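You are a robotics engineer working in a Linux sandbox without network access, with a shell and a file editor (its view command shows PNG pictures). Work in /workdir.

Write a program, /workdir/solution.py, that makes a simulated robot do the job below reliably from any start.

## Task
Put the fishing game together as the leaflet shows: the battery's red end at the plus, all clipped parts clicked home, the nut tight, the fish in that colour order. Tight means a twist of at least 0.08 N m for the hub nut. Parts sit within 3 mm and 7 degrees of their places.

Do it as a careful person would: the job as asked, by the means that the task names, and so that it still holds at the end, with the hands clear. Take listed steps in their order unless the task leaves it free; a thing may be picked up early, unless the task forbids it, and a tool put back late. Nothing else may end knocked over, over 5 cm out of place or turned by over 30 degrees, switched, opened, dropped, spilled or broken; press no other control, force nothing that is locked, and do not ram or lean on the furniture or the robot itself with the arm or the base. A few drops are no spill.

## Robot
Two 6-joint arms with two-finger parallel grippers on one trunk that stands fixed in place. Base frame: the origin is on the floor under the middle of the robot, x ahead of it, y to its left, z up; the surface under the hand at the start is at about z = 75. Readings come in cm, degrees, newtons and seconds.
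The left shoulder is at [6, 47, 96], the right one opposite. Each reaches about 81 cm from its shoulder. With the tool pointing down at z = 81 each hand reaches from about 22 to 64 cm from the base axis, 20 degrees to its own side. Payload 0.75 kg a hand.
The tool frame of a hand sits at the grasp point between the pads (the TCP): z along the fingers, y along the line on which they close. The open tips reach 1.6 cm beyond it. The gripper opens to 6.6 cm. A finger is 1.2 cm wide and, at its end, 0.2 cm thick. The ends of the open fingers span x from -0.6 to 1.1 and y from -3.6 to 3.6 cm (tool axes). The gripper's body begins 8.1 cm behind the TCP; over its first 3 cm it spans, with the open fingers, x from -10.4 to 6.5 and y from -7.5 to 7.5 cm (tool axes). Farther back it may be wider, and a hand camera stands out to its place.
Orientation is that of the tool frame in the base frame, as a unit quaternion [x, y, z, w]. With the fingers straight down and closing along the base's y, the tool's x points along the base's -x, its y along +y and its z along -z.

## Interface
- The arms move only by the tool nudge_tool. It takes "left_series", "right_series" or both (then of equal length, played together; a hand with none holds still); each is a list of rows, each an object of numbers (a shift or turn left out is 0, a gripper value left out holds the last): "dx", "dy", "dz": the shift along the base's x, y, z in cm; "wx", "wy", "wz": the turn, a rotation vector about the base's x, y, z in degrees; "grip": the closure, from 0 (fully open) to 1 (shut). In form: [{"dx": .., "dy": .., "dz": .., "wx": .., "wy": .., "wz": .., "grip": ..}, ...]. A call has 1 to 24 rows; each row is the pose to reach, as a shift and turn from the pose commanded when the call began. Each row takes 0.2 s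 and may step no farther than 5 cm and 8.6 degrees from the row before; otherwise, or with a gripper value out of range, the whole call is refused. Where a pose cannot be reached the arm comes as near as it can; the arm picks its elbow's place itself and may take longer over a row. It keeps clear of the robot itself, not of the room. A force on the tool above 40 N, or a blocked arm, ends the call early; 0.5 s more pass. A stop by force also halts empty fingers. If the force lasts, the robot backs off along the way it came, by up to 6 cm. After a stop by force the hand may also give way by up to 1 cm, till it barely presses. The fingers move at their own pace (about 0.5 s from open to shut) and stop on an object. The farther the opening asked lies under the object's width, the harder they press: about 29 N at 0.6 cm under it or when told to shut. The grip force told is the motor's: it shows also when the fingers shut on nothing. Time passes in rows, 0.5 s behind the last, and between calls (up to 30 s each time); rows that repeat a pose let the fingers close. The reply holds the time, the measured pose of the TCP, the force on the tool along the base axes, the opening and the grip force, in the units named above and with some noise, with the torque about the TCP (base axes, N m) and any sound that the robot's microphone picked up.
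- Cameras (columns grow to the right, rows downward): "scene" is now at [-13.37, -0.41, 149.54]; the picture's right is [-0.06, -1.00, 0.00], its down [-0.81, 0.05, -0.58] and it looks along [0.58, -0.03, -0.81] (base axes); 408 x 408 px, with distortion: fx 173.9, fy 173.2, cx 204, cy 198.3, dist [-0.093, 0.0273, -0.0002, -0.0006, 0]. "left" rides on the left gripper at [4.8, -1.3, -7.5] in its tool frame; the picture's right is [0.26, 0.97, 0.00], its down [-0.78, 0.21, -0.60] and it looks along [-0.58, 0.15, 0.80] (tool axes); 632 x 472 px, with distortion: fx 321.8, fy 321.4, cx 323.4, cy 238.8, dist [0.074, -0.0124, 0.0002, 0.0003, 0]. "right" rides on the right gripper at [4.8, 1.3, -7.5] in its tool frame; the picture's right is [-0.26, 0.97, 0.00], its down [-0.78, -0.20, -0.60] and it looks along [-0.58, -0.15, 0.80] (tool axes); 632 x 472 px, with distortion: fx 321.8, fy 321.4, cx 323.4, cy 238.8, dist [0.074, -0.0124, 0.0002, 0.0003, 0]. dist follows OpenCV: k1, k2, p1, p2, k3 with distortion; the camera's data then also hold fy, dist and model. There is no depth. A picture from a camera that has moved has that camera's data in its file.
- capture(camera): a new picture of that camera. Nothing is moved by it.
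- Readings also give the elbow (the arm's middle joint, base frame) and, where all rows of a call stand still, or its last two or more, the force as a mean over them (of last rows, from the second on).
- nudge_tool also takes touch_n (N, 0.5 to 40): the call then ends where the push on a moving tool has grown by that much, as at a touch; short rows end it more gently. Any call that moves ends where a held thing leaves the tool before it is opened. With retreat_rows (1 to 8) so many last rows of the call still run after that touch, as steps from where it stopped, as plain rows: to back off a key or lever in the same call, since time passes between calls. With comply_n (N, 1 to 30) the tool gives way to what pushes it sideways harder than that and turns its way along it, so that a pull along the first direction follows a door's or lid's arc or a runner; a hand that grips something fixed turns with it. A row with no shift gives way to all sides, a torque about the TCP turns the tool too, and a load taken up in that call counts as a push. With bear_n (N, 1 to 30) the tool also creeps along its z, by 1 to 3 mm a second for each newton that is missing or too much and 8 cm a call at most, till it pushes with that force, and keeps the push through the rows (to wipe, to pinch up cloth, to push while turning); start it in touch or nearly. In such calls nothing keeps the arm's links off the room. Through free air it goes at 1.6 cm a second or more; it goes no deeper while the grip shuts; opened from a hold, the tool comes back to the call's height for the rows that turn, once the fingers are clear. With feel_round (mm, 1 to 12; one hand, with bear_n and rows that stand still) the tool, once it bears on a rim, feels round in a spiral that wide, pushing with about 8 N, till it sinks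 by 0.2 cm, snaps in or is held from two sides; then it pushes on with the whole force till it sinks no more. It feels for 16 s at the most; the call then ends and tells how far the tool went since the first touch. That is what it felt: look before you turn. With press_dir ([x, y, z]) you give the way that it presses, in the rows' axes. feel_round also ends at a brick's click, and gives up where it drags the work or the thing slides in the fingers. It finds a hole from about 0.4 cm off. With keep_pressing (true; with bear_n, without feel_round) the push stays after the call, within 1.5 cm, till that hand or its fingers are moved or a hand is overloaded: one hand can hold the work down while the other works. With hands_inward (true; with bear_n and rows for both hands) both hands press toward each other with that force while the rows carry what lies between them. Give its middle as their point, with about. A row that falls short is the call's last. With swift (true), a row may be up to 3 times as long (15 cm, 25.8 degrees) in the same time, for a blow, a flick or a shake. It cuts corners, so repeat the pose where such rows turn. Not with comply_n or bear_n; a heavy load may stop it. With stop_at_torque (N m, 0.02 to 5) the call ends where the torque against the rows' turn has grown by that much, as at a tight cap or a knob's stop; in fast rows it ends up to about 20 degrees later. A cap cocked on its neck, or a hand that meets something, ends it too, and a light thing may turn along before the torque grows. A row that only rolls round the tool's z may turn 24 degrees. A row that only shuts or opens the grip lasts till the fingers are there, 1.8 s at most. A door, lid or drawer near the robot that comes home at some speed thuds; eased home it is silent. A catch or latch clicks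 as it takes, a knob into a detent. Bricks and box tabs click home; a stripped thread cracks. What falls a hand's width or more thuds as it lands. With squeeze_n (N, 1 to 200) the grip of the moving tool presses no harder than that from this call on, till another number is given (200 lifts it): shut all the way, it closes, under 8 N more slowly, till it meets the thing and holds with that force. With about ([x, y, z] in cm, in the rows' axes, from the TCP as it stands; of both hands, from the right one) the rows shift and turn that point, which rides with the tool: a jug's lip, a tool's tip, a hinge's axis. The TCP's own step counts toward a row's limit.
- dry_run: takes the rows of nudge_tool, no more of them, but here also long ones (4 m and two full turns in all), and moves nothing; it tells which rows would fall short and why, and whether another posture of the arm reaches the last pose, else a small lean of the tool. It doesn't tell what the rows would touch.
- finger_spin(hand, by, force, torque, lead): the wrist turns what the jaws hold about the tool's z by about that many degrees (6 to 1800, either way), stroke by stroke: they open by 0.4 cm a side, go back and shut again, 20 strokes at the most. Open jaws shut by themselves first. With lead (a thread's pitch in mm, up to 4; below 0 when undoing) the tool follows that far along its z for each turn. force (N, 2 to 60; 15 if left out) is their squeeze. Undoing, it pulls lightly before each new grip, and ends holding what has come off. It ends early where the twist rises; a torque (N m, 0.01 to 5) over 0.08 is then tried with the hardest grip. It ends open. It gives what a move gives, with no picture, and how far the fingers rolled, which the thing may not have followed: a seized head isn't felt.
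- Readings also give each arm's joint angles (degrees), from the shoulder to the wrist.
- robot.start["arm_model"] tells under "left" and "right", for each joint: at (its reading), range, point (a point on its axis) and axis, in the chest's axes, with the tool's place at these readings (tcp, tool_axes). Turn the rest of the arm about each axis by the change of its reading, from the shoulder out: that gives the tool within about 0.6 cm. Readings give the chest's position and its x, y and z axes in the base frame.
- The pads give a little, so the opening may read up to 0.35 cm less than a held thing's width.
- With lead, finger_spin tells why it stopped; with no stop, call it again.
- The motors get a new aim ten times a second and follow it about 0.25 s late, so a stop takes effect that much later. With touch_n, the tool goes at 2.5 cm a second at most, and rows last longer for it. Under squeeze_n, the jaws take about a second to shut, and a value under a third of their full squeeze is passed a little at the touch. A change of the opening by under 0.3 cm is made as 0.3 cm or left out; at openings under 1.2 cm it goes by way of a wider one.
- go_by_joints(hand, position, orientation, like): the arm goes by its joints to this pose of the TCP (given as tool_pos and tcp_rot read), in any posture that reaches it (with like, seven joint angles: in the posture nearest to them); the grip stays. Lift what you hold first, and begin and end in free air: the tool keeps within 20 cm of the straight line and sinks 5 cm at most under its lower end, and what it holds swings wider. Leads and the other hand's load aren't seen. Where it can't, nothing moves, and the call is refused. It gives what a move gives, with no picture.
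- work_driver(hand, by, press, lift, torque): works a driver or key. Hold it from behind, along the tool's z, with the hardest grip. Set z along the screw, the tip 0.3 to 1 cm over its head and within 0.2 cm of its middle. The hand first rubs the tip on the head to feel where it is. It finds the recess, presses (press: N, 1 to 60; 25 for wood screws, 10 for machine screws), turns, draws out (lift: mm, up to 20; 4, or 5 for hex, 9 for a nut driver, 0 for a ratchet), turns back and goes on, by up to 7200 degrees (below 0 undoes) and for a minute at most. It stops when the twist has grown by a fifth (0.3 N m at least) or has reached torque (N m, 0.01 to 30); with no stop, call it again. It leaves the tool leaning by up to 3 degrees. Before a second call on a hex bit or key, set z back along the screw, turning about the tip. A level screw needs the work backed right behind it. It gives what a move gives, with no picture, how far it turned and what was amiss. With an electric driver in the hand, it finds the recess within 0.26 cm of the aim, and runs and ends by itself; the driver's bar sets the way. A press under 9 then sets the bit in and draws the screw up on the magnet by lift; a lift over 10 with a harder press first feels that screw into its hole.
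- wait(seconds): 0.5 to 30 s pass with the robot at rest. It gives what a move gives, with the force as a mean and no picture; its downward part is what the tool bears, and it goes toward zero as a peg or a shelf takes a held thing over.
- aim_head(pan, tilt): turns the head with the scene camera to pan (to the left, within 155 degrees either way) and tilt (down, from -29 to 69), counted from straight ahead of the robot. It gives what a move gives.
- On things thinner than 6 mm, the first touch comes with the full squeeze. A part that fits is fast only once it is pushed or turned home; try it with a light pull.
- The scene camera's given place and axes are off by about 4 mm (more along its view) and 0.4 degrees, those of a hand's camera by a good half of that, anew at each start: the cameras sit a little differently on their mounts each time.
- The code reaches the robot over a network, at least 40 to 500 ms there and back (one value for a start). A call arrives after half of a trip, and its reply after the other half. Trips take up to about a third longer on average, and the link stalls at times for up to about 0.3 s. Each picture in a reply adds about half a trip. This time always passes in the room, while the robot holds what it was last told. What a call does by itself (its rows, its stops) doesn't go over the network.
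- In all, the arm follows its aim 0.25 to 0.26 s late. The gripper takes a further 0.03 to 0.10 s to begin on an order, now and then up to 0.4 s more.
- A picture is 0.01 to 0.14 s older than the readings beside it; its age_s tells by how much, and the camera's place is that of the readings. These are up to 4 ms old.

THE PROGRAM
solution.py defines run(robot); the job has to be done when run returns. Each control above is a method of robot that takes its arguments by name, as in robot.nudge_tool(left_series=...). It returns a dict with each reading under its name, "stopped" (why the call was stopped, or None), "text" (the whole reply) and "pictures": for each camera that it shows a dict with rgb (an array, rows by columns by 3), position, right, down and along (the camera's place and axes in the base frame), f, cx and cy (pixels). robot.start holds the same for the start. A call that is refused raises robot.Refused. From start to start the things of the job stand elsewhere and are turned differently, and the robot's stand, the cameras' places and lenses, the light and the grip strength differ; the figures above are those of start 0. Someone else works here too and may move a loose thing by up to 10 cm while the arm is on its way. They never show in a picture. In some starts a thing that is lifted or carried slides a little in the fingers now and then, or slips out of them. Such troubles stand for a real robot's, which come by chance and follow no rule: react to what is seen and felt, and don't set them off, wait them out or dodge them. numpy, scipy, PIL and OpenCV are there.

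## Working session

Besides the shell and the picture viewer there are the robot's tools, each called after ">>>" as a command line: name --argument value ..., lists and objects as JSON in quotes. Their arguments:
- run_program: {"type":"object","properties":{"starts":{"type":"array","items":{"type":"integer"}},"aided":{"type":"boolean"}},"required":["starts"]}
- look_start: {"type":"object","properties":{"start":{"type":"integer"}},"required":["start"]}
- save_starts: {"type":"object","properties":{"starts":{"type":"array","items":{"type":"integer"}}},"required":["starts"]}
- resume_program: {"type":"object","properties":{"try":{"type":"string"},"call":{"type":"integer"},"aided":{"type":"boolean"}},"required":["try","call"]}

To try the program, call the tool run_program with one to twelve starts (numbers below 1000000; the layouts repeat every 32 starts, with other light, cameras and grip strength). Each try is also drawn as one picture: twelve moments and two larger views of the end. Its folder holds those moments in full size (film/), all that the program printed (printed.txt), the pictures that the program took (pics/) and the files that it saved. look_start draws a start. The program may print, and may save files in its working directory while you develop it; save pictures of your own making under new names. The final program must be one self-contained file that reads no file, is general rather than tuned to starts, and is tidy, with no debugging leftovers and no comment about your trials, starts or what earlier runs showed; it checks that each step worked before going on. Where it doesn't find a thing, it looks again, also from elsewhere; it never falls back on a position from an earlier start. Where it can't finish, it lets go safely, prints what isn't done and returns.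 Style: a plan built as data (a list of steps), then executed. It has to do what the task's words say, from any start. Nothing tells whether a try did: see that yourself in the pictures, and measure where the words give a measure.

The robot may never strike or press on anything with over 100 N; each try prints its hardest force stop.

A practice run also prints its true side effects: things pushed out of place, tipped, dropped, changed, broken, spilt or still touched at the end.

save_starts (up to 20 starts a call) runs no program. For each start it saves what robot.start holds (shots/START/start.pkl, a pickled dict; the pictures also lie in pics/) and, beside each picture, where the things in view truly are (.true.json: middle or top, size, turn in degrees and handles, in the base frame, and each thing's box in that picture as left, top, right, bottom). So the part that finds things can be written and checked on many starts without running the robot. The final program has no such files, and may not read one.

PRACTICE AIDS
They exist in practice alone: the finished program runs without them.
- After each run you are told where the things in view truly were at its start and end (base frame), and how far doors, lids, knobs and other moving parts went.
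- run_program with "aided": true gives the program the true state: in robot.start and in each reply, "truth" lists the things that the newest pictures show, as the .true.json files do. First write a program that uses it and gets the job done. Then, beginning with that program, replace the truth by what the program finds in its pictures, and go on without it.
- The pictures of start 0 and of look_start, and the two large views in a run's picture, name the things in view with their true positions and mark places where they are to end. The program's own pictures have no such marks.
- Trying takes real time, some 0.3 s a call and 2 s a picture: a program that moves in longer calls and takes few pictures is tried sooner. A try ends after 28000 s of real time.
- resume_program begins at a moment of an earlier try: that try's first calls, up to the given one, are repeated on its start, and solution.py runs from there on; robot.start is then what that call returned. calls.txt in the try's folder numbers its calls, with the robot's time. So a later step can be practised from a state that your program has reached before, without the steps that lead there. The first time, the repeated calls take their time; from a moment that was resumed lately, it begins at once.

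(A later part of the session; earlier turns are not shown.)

View /workdir/v/a.png

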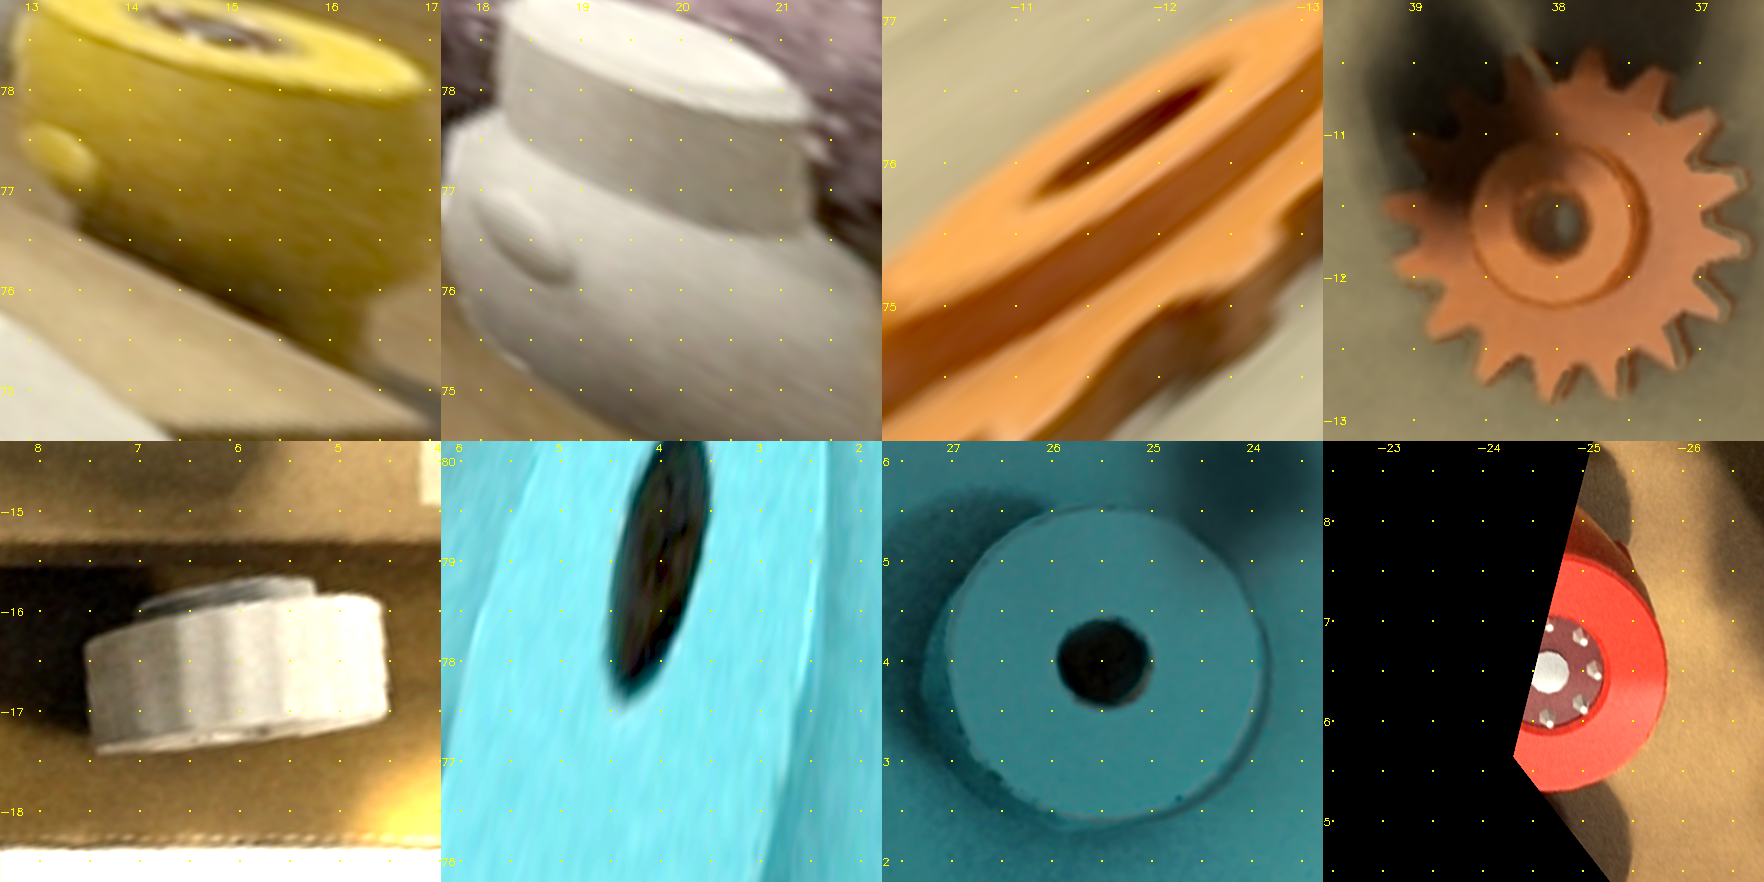

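View /workdir/v/b.png

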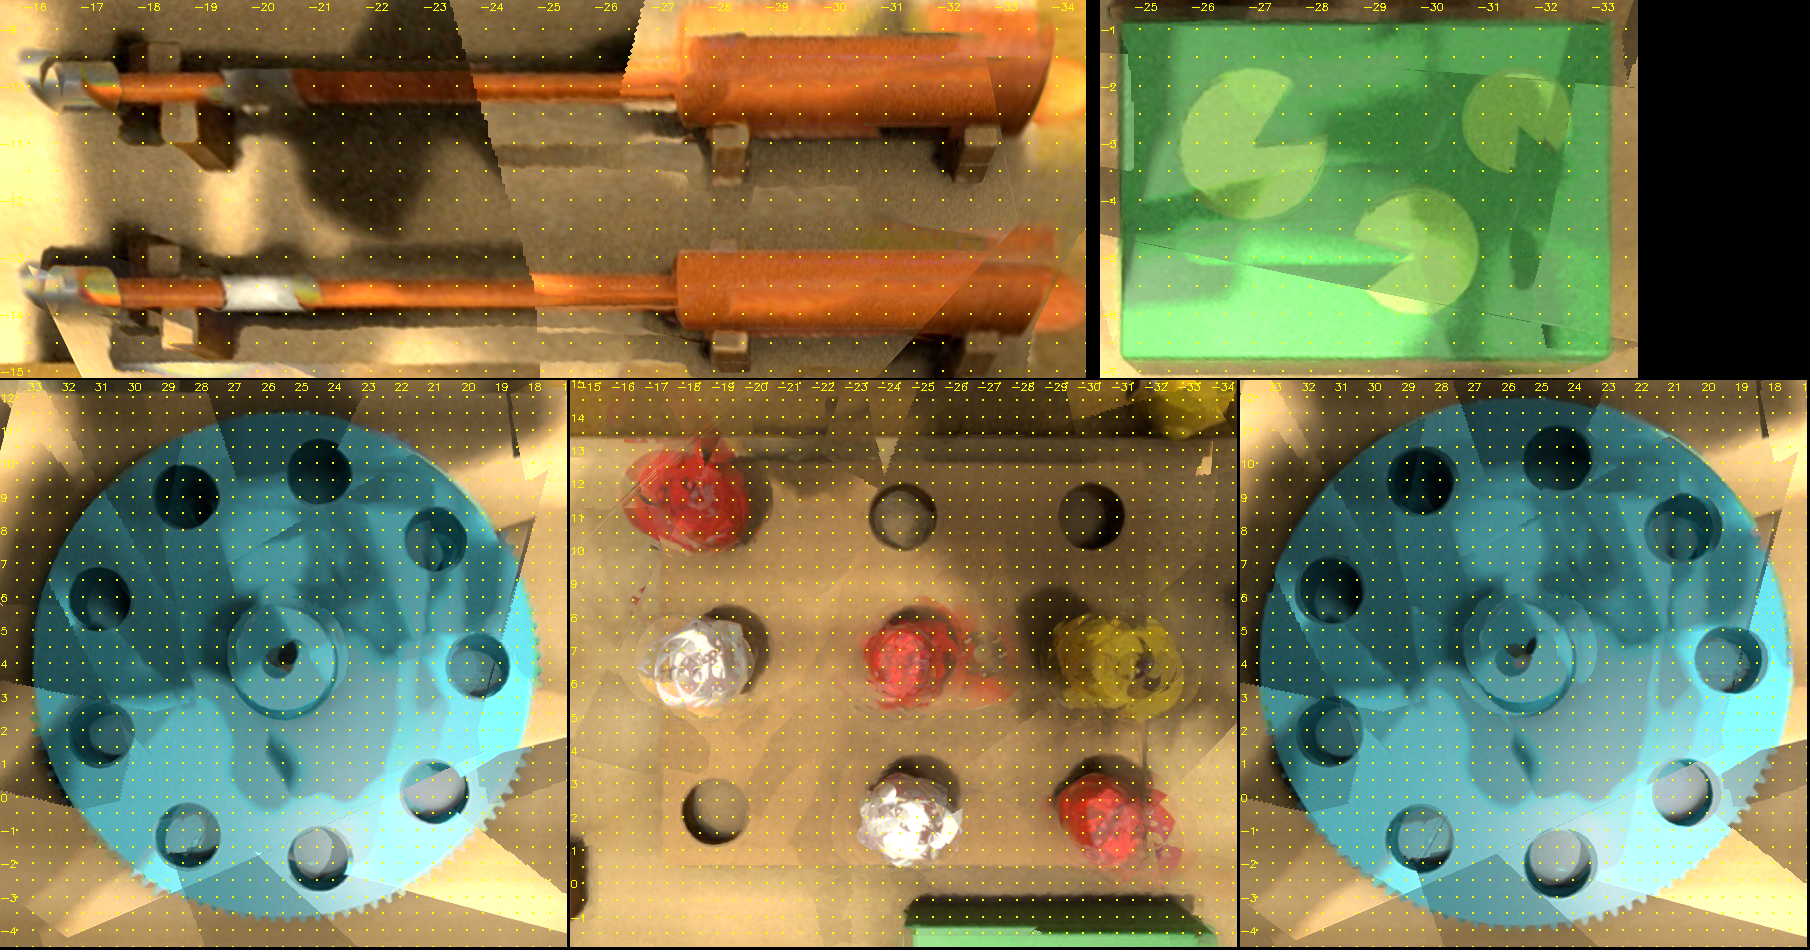

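```bash
cd /workdir; ls; cat kin.py; cat dev.py
```

```text
__pycache__
al.py
an1.py
an2.py
an3.py
an4.py
ba.py
dev.py
fitk.py
kba.py
kin.py
lay.py
meas.py
mont.py
ortho.py
pics
runs
shots
solution.py
start0
v
vw.py
import numpy as np, cv2
from scipy.spatial.transform import Rotation as R
SIDE={'left':1,'right':-1}
def Rx(a): c,s=np.cos(a),np.sin(a); return np.array([[1,0,0],[0,c,-s],[0,s,c]])
def Ry(a): c,s=np.cos(a),np.sin(a); return np.array([[c,0,s],[0,1,0],[-s,0,c]])
def Rz(a): c,s=np.cos(a),np.sin(a); return np.array([[c,-s,0],[s,c,0],[0,0,1]])
def T(Rm=np.eye(3),p=(0,0,0)):
    M=np.eye(4); M[:3,:3]=Rm; M[:3,3]=p; return M
def inv(M): return T(M[:3,:3].T,-M[:3,:3].T@M[:3,3])
def expm(v): return T(cv2.Rodrigues(np.asarray(v[3:6],float))[0],v[:3])
def logm(M): return np.r_[M[:3,3],R.from_matrix(M[:3,:3]).as_rotvec()]
G=np.array([6,47,96,5.955,30,30,20.0])
def fk(h,q,g=G,full=False):
    s=SIDE[h]; p=np.array([g[0],s*g[1],g[2]]); P=[];A=[]
    M=Rz(-s*q[0]); P.append(p);A.append(np.array([0,0,-s*1.]))
    P.append(p);A.append(M[:,1]); M=M@Ry(q[1]); p=p+M@[g[3],0,g[4]]
    P.append(p);A.append(M[:,1]); M=M@Ry(q[2]-np.pi/2); p=p+M[:,0]*g[5]
    P.append(p);A.append(-s*M[:,0]); M=M@Rx(-s*q[3])
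    P.append(p);A.append(M[:,1]); M=M@Ry(q[4])
    P.append(p);A.append(-s*M[:,0]); M=M@Rx(-s*q[5]); p=p+M[:,0]*g[6]
    out=T(M@Ry(np.pi/2),p)
    return (out,np.array(P),np.array(A)) if full else out
def jac(h,q):
    M,P,A=fk(h,q,full=True); return M,np.vstack([np.cross(A,M[:3,3]-P).T,A.T])
def ik(h,M,q):
    q=np.array(q,float)
    for _ in range(20):
        C,J=jac(h,q); e=np.r_[M[:3,3]-C[:3,3],R.from_matrix(M[:3,:3]@C[:3,:3].T).as_rotvec()]
        q+=np.linalg.solve(J.T@J+1e-6*np.eye(6),J.T@e)
    return q
def joints(r,h): return np.radians(np.delete(r[h+'_joint angles'],2))
def toolT(r,h): return T(R.from_quat(r[h+'_tcp_rot']).as_matrix(),r[h+'_tool_pos'])
def camT(p):
    U,_,V=np.linalg.svd(np.c_[p['right'],p['down'],p['along']]); return T(U@V,p['position'])
def K(p): return np.array([[p['f'],0,p['cx']],[0,p['fy'],p['cy']],[0,0,1]])
def proj(p,C,X):
    Y=(np.atleast_2d(X)-C[:3,3])@C[:3,:3]; x=Y[:,0]/Y[:,2];y=Y[:,1]/Y[:,2]; r2=x*x+y*y; k1,k2,p1,p2,k3=p['dist']
    d=1+r2*(k1+r2*(k2+r2*k3))
    return np.c_[p['f']*(x*d+2*p1*x*y+p2*(r2+2*x*x))+p['cx'],p['fy']*(y*d+p1*(r2+2*y*y)+2*p2*x*y)+p['cy']]
def rays(p,uv):
    n=cv2.undistortPointsIter(np.asarray(uv,float).reshape(-1,1,2),K(p),np.array(p['dist'],float),None,None,(3,20,1e-6)).reshape(-1,2); return np.c_[n,np.ones(len(n))]
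LIM=np.radians([[-175,175],[-104,70],[2,178],[-175,175],[-105,126],[-175,175]])
def aik(h,M):
    s=SIDE[h]; w=M[:3,3]-20*M[:3,2]-[6,47*s,96]; az=np.arctan2(w[1],w[0]); r=np.hypot(w[0],w[1]); d=np.hypot(r,w[2]); a=np.hypot(5.955,30); b=30
    if d>=a+b-1e-6: return None
    el=np.arctan2(w[2],r)+np.arccos((a*a+d*d-b*b)/(2*a*d)); bend=np.pi-np.arccos((a*a+b*b-d*d)/(2*a*b))
    q2=np.pi/2-el-np.arctan2(5.955,30); q3=bend-el+np.pi/2-q2
    W=(Rz(az)@Ry(q2+q3-np.pi/2)).T@M[:3,:3]@Ry(-np.pi/2)
    q5=np.arccos(np.clip(W[0,0],-1,1)); q4=np.arctan2(W[1,0],-W[2,0]); q6=np.arctan2(W[0,1],W[0,2])
    return np.array([-s*az,q2,q3,-s*q4,q5,-s*q6])
import numpy as np, pickle, time
from scipy.spatial.transform import Rotation as R
DOWN=R.from_quat([0,1,0,0])
def ori(yaw=0,pitch=0,roll=0):
    # pitch>0: fingers lean forward (away from camera side)
    return R.from_euler('z',yaw,degrees=True)*R.from_euler('y',-pitch,degrees=True)*R.from_euler('x',roll,degrees=True)*DOWN
class Dev:
    def __init__(s,robot):
        s.robot=robot; s.r=robot.start; s.log=[('start',{},robot.start)]
    def call(s,name,**k):
        r=getattr(s.robot,name)(**k); s.log.append((name,k,r))
        if 'left_tool_pos' in r: s.r=r
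        return r
    def pose(s,h): return np.array(s.r[h+'_tool_pos']), R.from_quat(s.r[h+'_tcp_rot'])
    def go(s,h,p,rot,grip=None,step=3,**k):
        p0,r0=s.pose(h)
        d=np.array(p)-p0; w=(rot*r0.inv()).as_rotvec(degrees=True)
        n=int(max(np.linalg.norm(d)/step,np.linalg.norm(w)/7,1))+1
        if n>24:
            s.go(h,p0+d/2,R.from_rotvec(w/2,degrees=True)*r0,grip,step,**k); return s.go(h,p,rot,grip,step,**k)
        rows=[dict(dx=d[0]*i/n,dy=d[1]*i/n,dz=d[2]*i/n,wx=w[0]*i/n,wy=w[1]*i/n,wz=w[2]*i/n) for i in range(1,n+1)]
        if grip is not None:
            for q in rows: q['grip']=grip
        return s.call('nudge_tool',**{h+'_series':rows},**k)
    def shot(s,c): return s.call('capture',camera=c)
    def save(s,n='log.pkl'): pickle.dump(s.log,open(n,'wb'))
from kin import *
MOUNT={'left':expm([4.76,-1.27,-7.5,-.544,-.419,1.264]),'right':expm([4.78,1.27,-7.53,-.449,-.583,1.76])}
def true_go(D,cal,h,M,**k):
    q=aik(h,M)
    if q is None or (q<LIM[:,0]+.1).any() or (q>LIM[:,1]-.1).any() or q[4]<.2: print('skip',h,M[:3,3].round(1)); return False
    Mr=fk(h,q-cal[h][:6]); D.go(h,Mr[:3,3],R.from_matrix(Mr[:3,:3]),step=2,**k); return True
def view(D,cal,h,tg,yaw,pitch,dist,zmin=82,**k):
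    M=T(ori(yaw,pitch).as_matrix()); C=M@MOUNT[h]
    while True:
        M[:3,3]=np.array(tg)-C[:3,2]*dist-C[:3,3]
        if M[2,3]>=zmin: break
        dist+=.3
    if true_go(D,cal,h,M,**k): D.call('wait',seconds=.7); D.shot(h); return True
```

```bash
cd /workdir; cat mont.py; cat meas.py; cat vw.py; cat kba.py | head -120; ls runs; ls v | head -80
```

```text
import sys
from PIL import Image
def mont(paths, out, cols=2, scale=1.0, crop=None):
    ims=[Image.open(p).convert('RGB') for p in paths]
    if crop: ims=[i.crop(crop) for i in ims]
    ims=[i.resize((int(i.width*scale),int(i.height*scale)),Image.LANCZOS) for i in ims]
    w=max(i.width for i in ims);h=max(i.height for i in ims)
    rows=(len(ims)+cols-1)//cols
    M=Image.new('RGB',(w*cols,h*rows))
    for k,i in enumerate(ims): M.paste(i,((k%cols)*w,(k//cols)*h))
    M.save(out)
import pickle, numpy as np
from PIL import ImageDraw
def loadpics(run):
    L=pickle.load(open(f'runs/{run}/log.pkl','rb')); out=[]; last=L[0][2]
    for n,k,r in L:
        if 'left_tool_pos' in r: last=r
        if n=='capture': out.append((k['camera'],r['pictures'][k['camera']],last,r))
    return out
def grid(arrs,out='v/a.png',cols=3,scale=1.0,labels=None,rot=True):
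    ims=[Image.fromarray(np.ascontiguousarray(a[::-1,::-1] if rot else a)) for a in arrs]
    ims=[i.resize((int(i.width*scale),int(i.height*scale)),Image.LANCZOS) for i in ims]
    w=max(i.width for i in ims);h=max(i.height for i in ims)
    M=Image.new('RGB',(w*cols,h*((len(ims)+cols-1)//cols)))
    for k,i in enumerate(ims):
        if labels is not None: ImageDraw.Draw(i).text((3,3),str(labels[k]),fill=(255,255,0))
        M.paste(i,((k%cols)*w,(k//cols)*h))
    M.save(out)
def plot(series,size=(400,300),line=False,title=''):
    import cv2
    im=np.full((size[1],size[0],3),255,np.uint8); X=np.concatenate([s[0] for s in series]); Y=np.concatenate([s[1] for s in series])
    x0,x1,y0,y1=X.min(),X.max()+1e-9,Y.min(),Y.max()+1e-9
    f=lambda x,y:(int(30+(x-x0)/(x1-x0)*(size[0]-40)),int(size[1]-20-(y-y0)/(y1-y0)*(size[1]-40)))
    cv2.line(im,f(x0,0),f(x1,0),(200,)*3); cv2.line(im,f(0,y0),f(0,y1),(200,)*3)
    for s,c in zip(series,[(200,0,0),(0,150,0),(0,0,220),(200,120,0),(150,0,150),(0,0,0)]*3):
        P=[f(a,b) for a,b in zip(*s)]
        for p in P: cv2.circle(im,p,1,c,-1)
        if line: cv2.polylines(im,[np.array(P)],False,c)
    cv2.putText(im,f'{title} x[{x0:.2f},{x1:.2f}] y[{y0:.2f},{y1:.2f}]',(3,12),0,.4,(0,0,0)); return im
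from vw import *
def plane(V,o,eu,ev,hu,hv,res,best=8,pct=50,norm=True):
    """picture of the plane through o; columns along eu, rows along -ev; only views on the side eu x ev"""
    o,eu,ev=map(np.array,(o,eu,ev)); n=np.cross(eu,ev); us=np.arange(-hu,hu+1e-9,res); vs=np.arange(hv,-hv-1e-9,-res); U,W=np.meshgrid(us,vs); X=o+U.reshape(-1,1)*eu+W.reshape(-1,1)*ev; L=[]
    for k,(h,p,C) in enumerate(V):
        u=proj(p,C,o)[0]; d=C[:3,3]-o
        if -d@C[:3,2]>.6*np.linalg.norm(d) and d@n>0 and 0<u[0]<631 and 0<u[1]<471 and MK[h][int(u[1]),int(u[0])]: L.append((np.linalg.norm(d)**3/(d@n)**2,k))
    S=[]
    for _,k in sorted(L)[:best]:
        h,p,C=V[k]; u=proj(p,C,X).reshape(*U.shape,2).astype(np.float32); a=cv2.remap(p['rgb'],u,None,cv2.INTER_CUBIC).astype(np.float32); a[cv2.remap(MK[h],u,None,0)==0]=np.nan
        if norm: a=a/np.nanmedian(a)*110
        S.append(a)
    S=np.sort(np.array(S),0); n=np.isfinite(S).sum(0,keepdims=True)
    return np.nan_to_num(np.take_along_axis(S,((n-1).clip(0)*pct/100).round().astype(int),0)[0]).clip(0,255).astype(np.uint8)
def rule(im,cu,cv,hu,hv,res,su=1,sv=1,step=.5):
    im=im.copy()
    for u in np.arange(np.ceil((cu-hu)/step)*step,cu+hu,step):
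        c=int(round((su*(u-cu)+hu)/res))
        if abs(u-round(u))<1e-6: cv2.putText(im,f'{u:g}',(c-6,10),0,.35,(255,255,0))
        for v in np.arange(np.ceil((cv-hv)/step)*step,cv+hv,step):
            r=int(round((hv-sv*(v-cv))/res)); im[max(r-1,0):r+1,max(c-1,0):c+1]=(255,255,0)
            if abs(v-round(v))<1e-6: cv2.putText(im,f'{v:g}',(0,r+4),0,.35,(255,255,0))
    return im
def top(V,x,y,z,hx,hy,res,**k): return rule(plane(V,(x,y,z),(0,-1,0),(1,0,0),hy,hx,res,**k),y,x,hy,hx,res,su=-1)
def side(V,i,o,n,hu,hv,res):
    n=np.array(n,float); eu=np.cross([0,0,1],n); k=np.abs(eu).argmax()
    im=plane([V[i]],o,eu,(0,0,1),hu,hv,res,best=1,norm=False); im=((im/max(np.percentile(im,99.5),60)).clip(0,1)**.65*255).astype(np.uint8)
    return rule(im,o[k],o[2],hu,hv,res,su=int(np.sign(eu[k])))
from ortho import *
def crop(v,X,half,out=520,gamma=.65):
    h,p,C=v; u=proj(p,C,X)[0]; d=np.linalg.norm(np.array(X)-C[:3,3]); s=out/(2*half*322/d)
    A=np.array([[-s,0,out/2+s*u[0]],[0,-s,out/2+s*u[1]]]); im=cv2.warpAffine(p['rgb'],A,(out,out),flags=cv2.INTER_CUBIC)
    im=(im/255.)**gamma; im=im/max(np.percentile(im,99.5),.3); return (im.clip(0,1)*255).astype(np.uint8),A
import sys,pickle
from fitk import *
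def camof(h,p,r,x):
    q=ik(h,camT(p)@inv(MOUNT[h]),joints(r,h)); return fk(h,q+x[:6])@MOUNT[h]@expm(x[6:12])
def skew(v):
    z=np.zeros(len(v)); return np.stack([np.c_[z,-v[:,2],v[:,1]],np.c_[v[:,2],z,-v[:,0]],np.c_[-v[:,1],v[:,0],z]],1)
if __name__=='__main__':
  for run in sys.argv[1:]:
    B=pickle.load(open(f'runs/{run}/ba.pkl','rb')); n=len(B['C']); H=B['hand']
    Q=[ik(H[i],B['C0'][i]@inv(MOUNT[H[i]]),joints(B['read'][i],H[i])) for i in range(n)]
    def cams(x): return np.array([fk(h,q+x[o:o+6])@MOUNT[h]@expm(x[o+6:o+12]) for h,q in zip(H,Q) for o in [0 if h=='left' else 12]])
    ok=B['r']<1.5; cam,pt,ray=B['cam'][ok],B['pt'][ok],B['ray'][ok]; X=B['X'].copy(); m=len(X); x=np.zeros(24)
    sig=np.tile([.02]*3+[.05]*3+[.2]*3+[.004]*3,2)
    for it,s in enumerate([50,30,10,5,2,1,1,.7,.7,.7,.7,.7]):
        C=cams(x); JC=np.zeros((n,6,24))
        for k in range(24):
            Ck=cams(x+1e-5*np.eye(24)[k]); JC[:,:,k]=[logm(inv(a)@b)/1e-5 for a,b in zip(C,Ck)]
        Y=np.einsum('nji,nj->ni',C[cam,:3,:3],X[pt]-C[cam,:3,3]); z=np.maximum(Y[:,2],2); e=(Y[:,:2]/z[:,None]-ray[:,:2])*322
        r=np.linalg.norm(e,axis=1); w=1/(1+(r/s)**2)*(Y[:,2]>2)
        Dp=np.zeros((len(z),2,3)); Dp[:,0,0]=Dp[:,1,1]=322/z; Dp[:,:,2]=-322*Y[:,:2]/z[:,None]**2
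        Jc=np.concatenate([-Dp,Dp@skew(Y)],2)@JC[cam]*w[:,None,None]; Jp=Dp@C[cam,:3,:3].transpose(0,2,1)*w[:,None,None]; e=e*w[:,None]
        V=np.zeros((m,3,3))+.01*np.eye(3);gp=np.zeros((m,3));W=np.zeros((m,24,3))
        np.add.at(V,pt,Jp.transpose(0,2,1)@Jp);np.add.at(gp,pt,np.einsum('nij,ni->nj',Jp,e));np.add.at(W,pt,Jc.transpose(0,2,1)@Jp)
        Jf=Jc.reshape(-1,24); Vi=np.linalg.inv(V); S=Jf.T@Jf+np.diag(1/sig**2)-np.einsum('mij,mkj->ik',W@Vi,W); g=Jf.T@e.ravel()+x/sig**2-np.einsum('mij,mj->i',W@Vi,gp)
        d=-np.linalg.solve(S,g); x+=d; X-=np.einsum('mij,mj->mi',Vi,gp+np.einsum('mij,i->mj',W,d))
    u=np.array([57.3]*6+[1]*3+[57.3]*3)
    print(run,np.median(r),(r<1.5).mean()); print(x.reshape(2,12)*u); print(np.sqrt(np.diag(np.linalg.inv(S))).reshape(2,12)*u)
    good=np.bincount(pt[r<1],minlength=m)>=6; hh,b=np.histogram(X[good,2],np.arange(74,80,.02)); print('z peaks',[(round(b[i]+.01,2),int(hh[i])) for i in np.argsort(-hh)[:12]])
    pickle.dump({'left':x[:12],'right':x[12:]},open(f'runs/{run}/cal.pkl','wb'))
002_start1
003_start0
005_start0
006_start0
006_start10
006_start12
007_start0
008_start0
008_start10
009_start0
010_start0
011_start0
V11.pkl
VB.pkl
Wi.pkl
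a.png
b.png
mask.png
```

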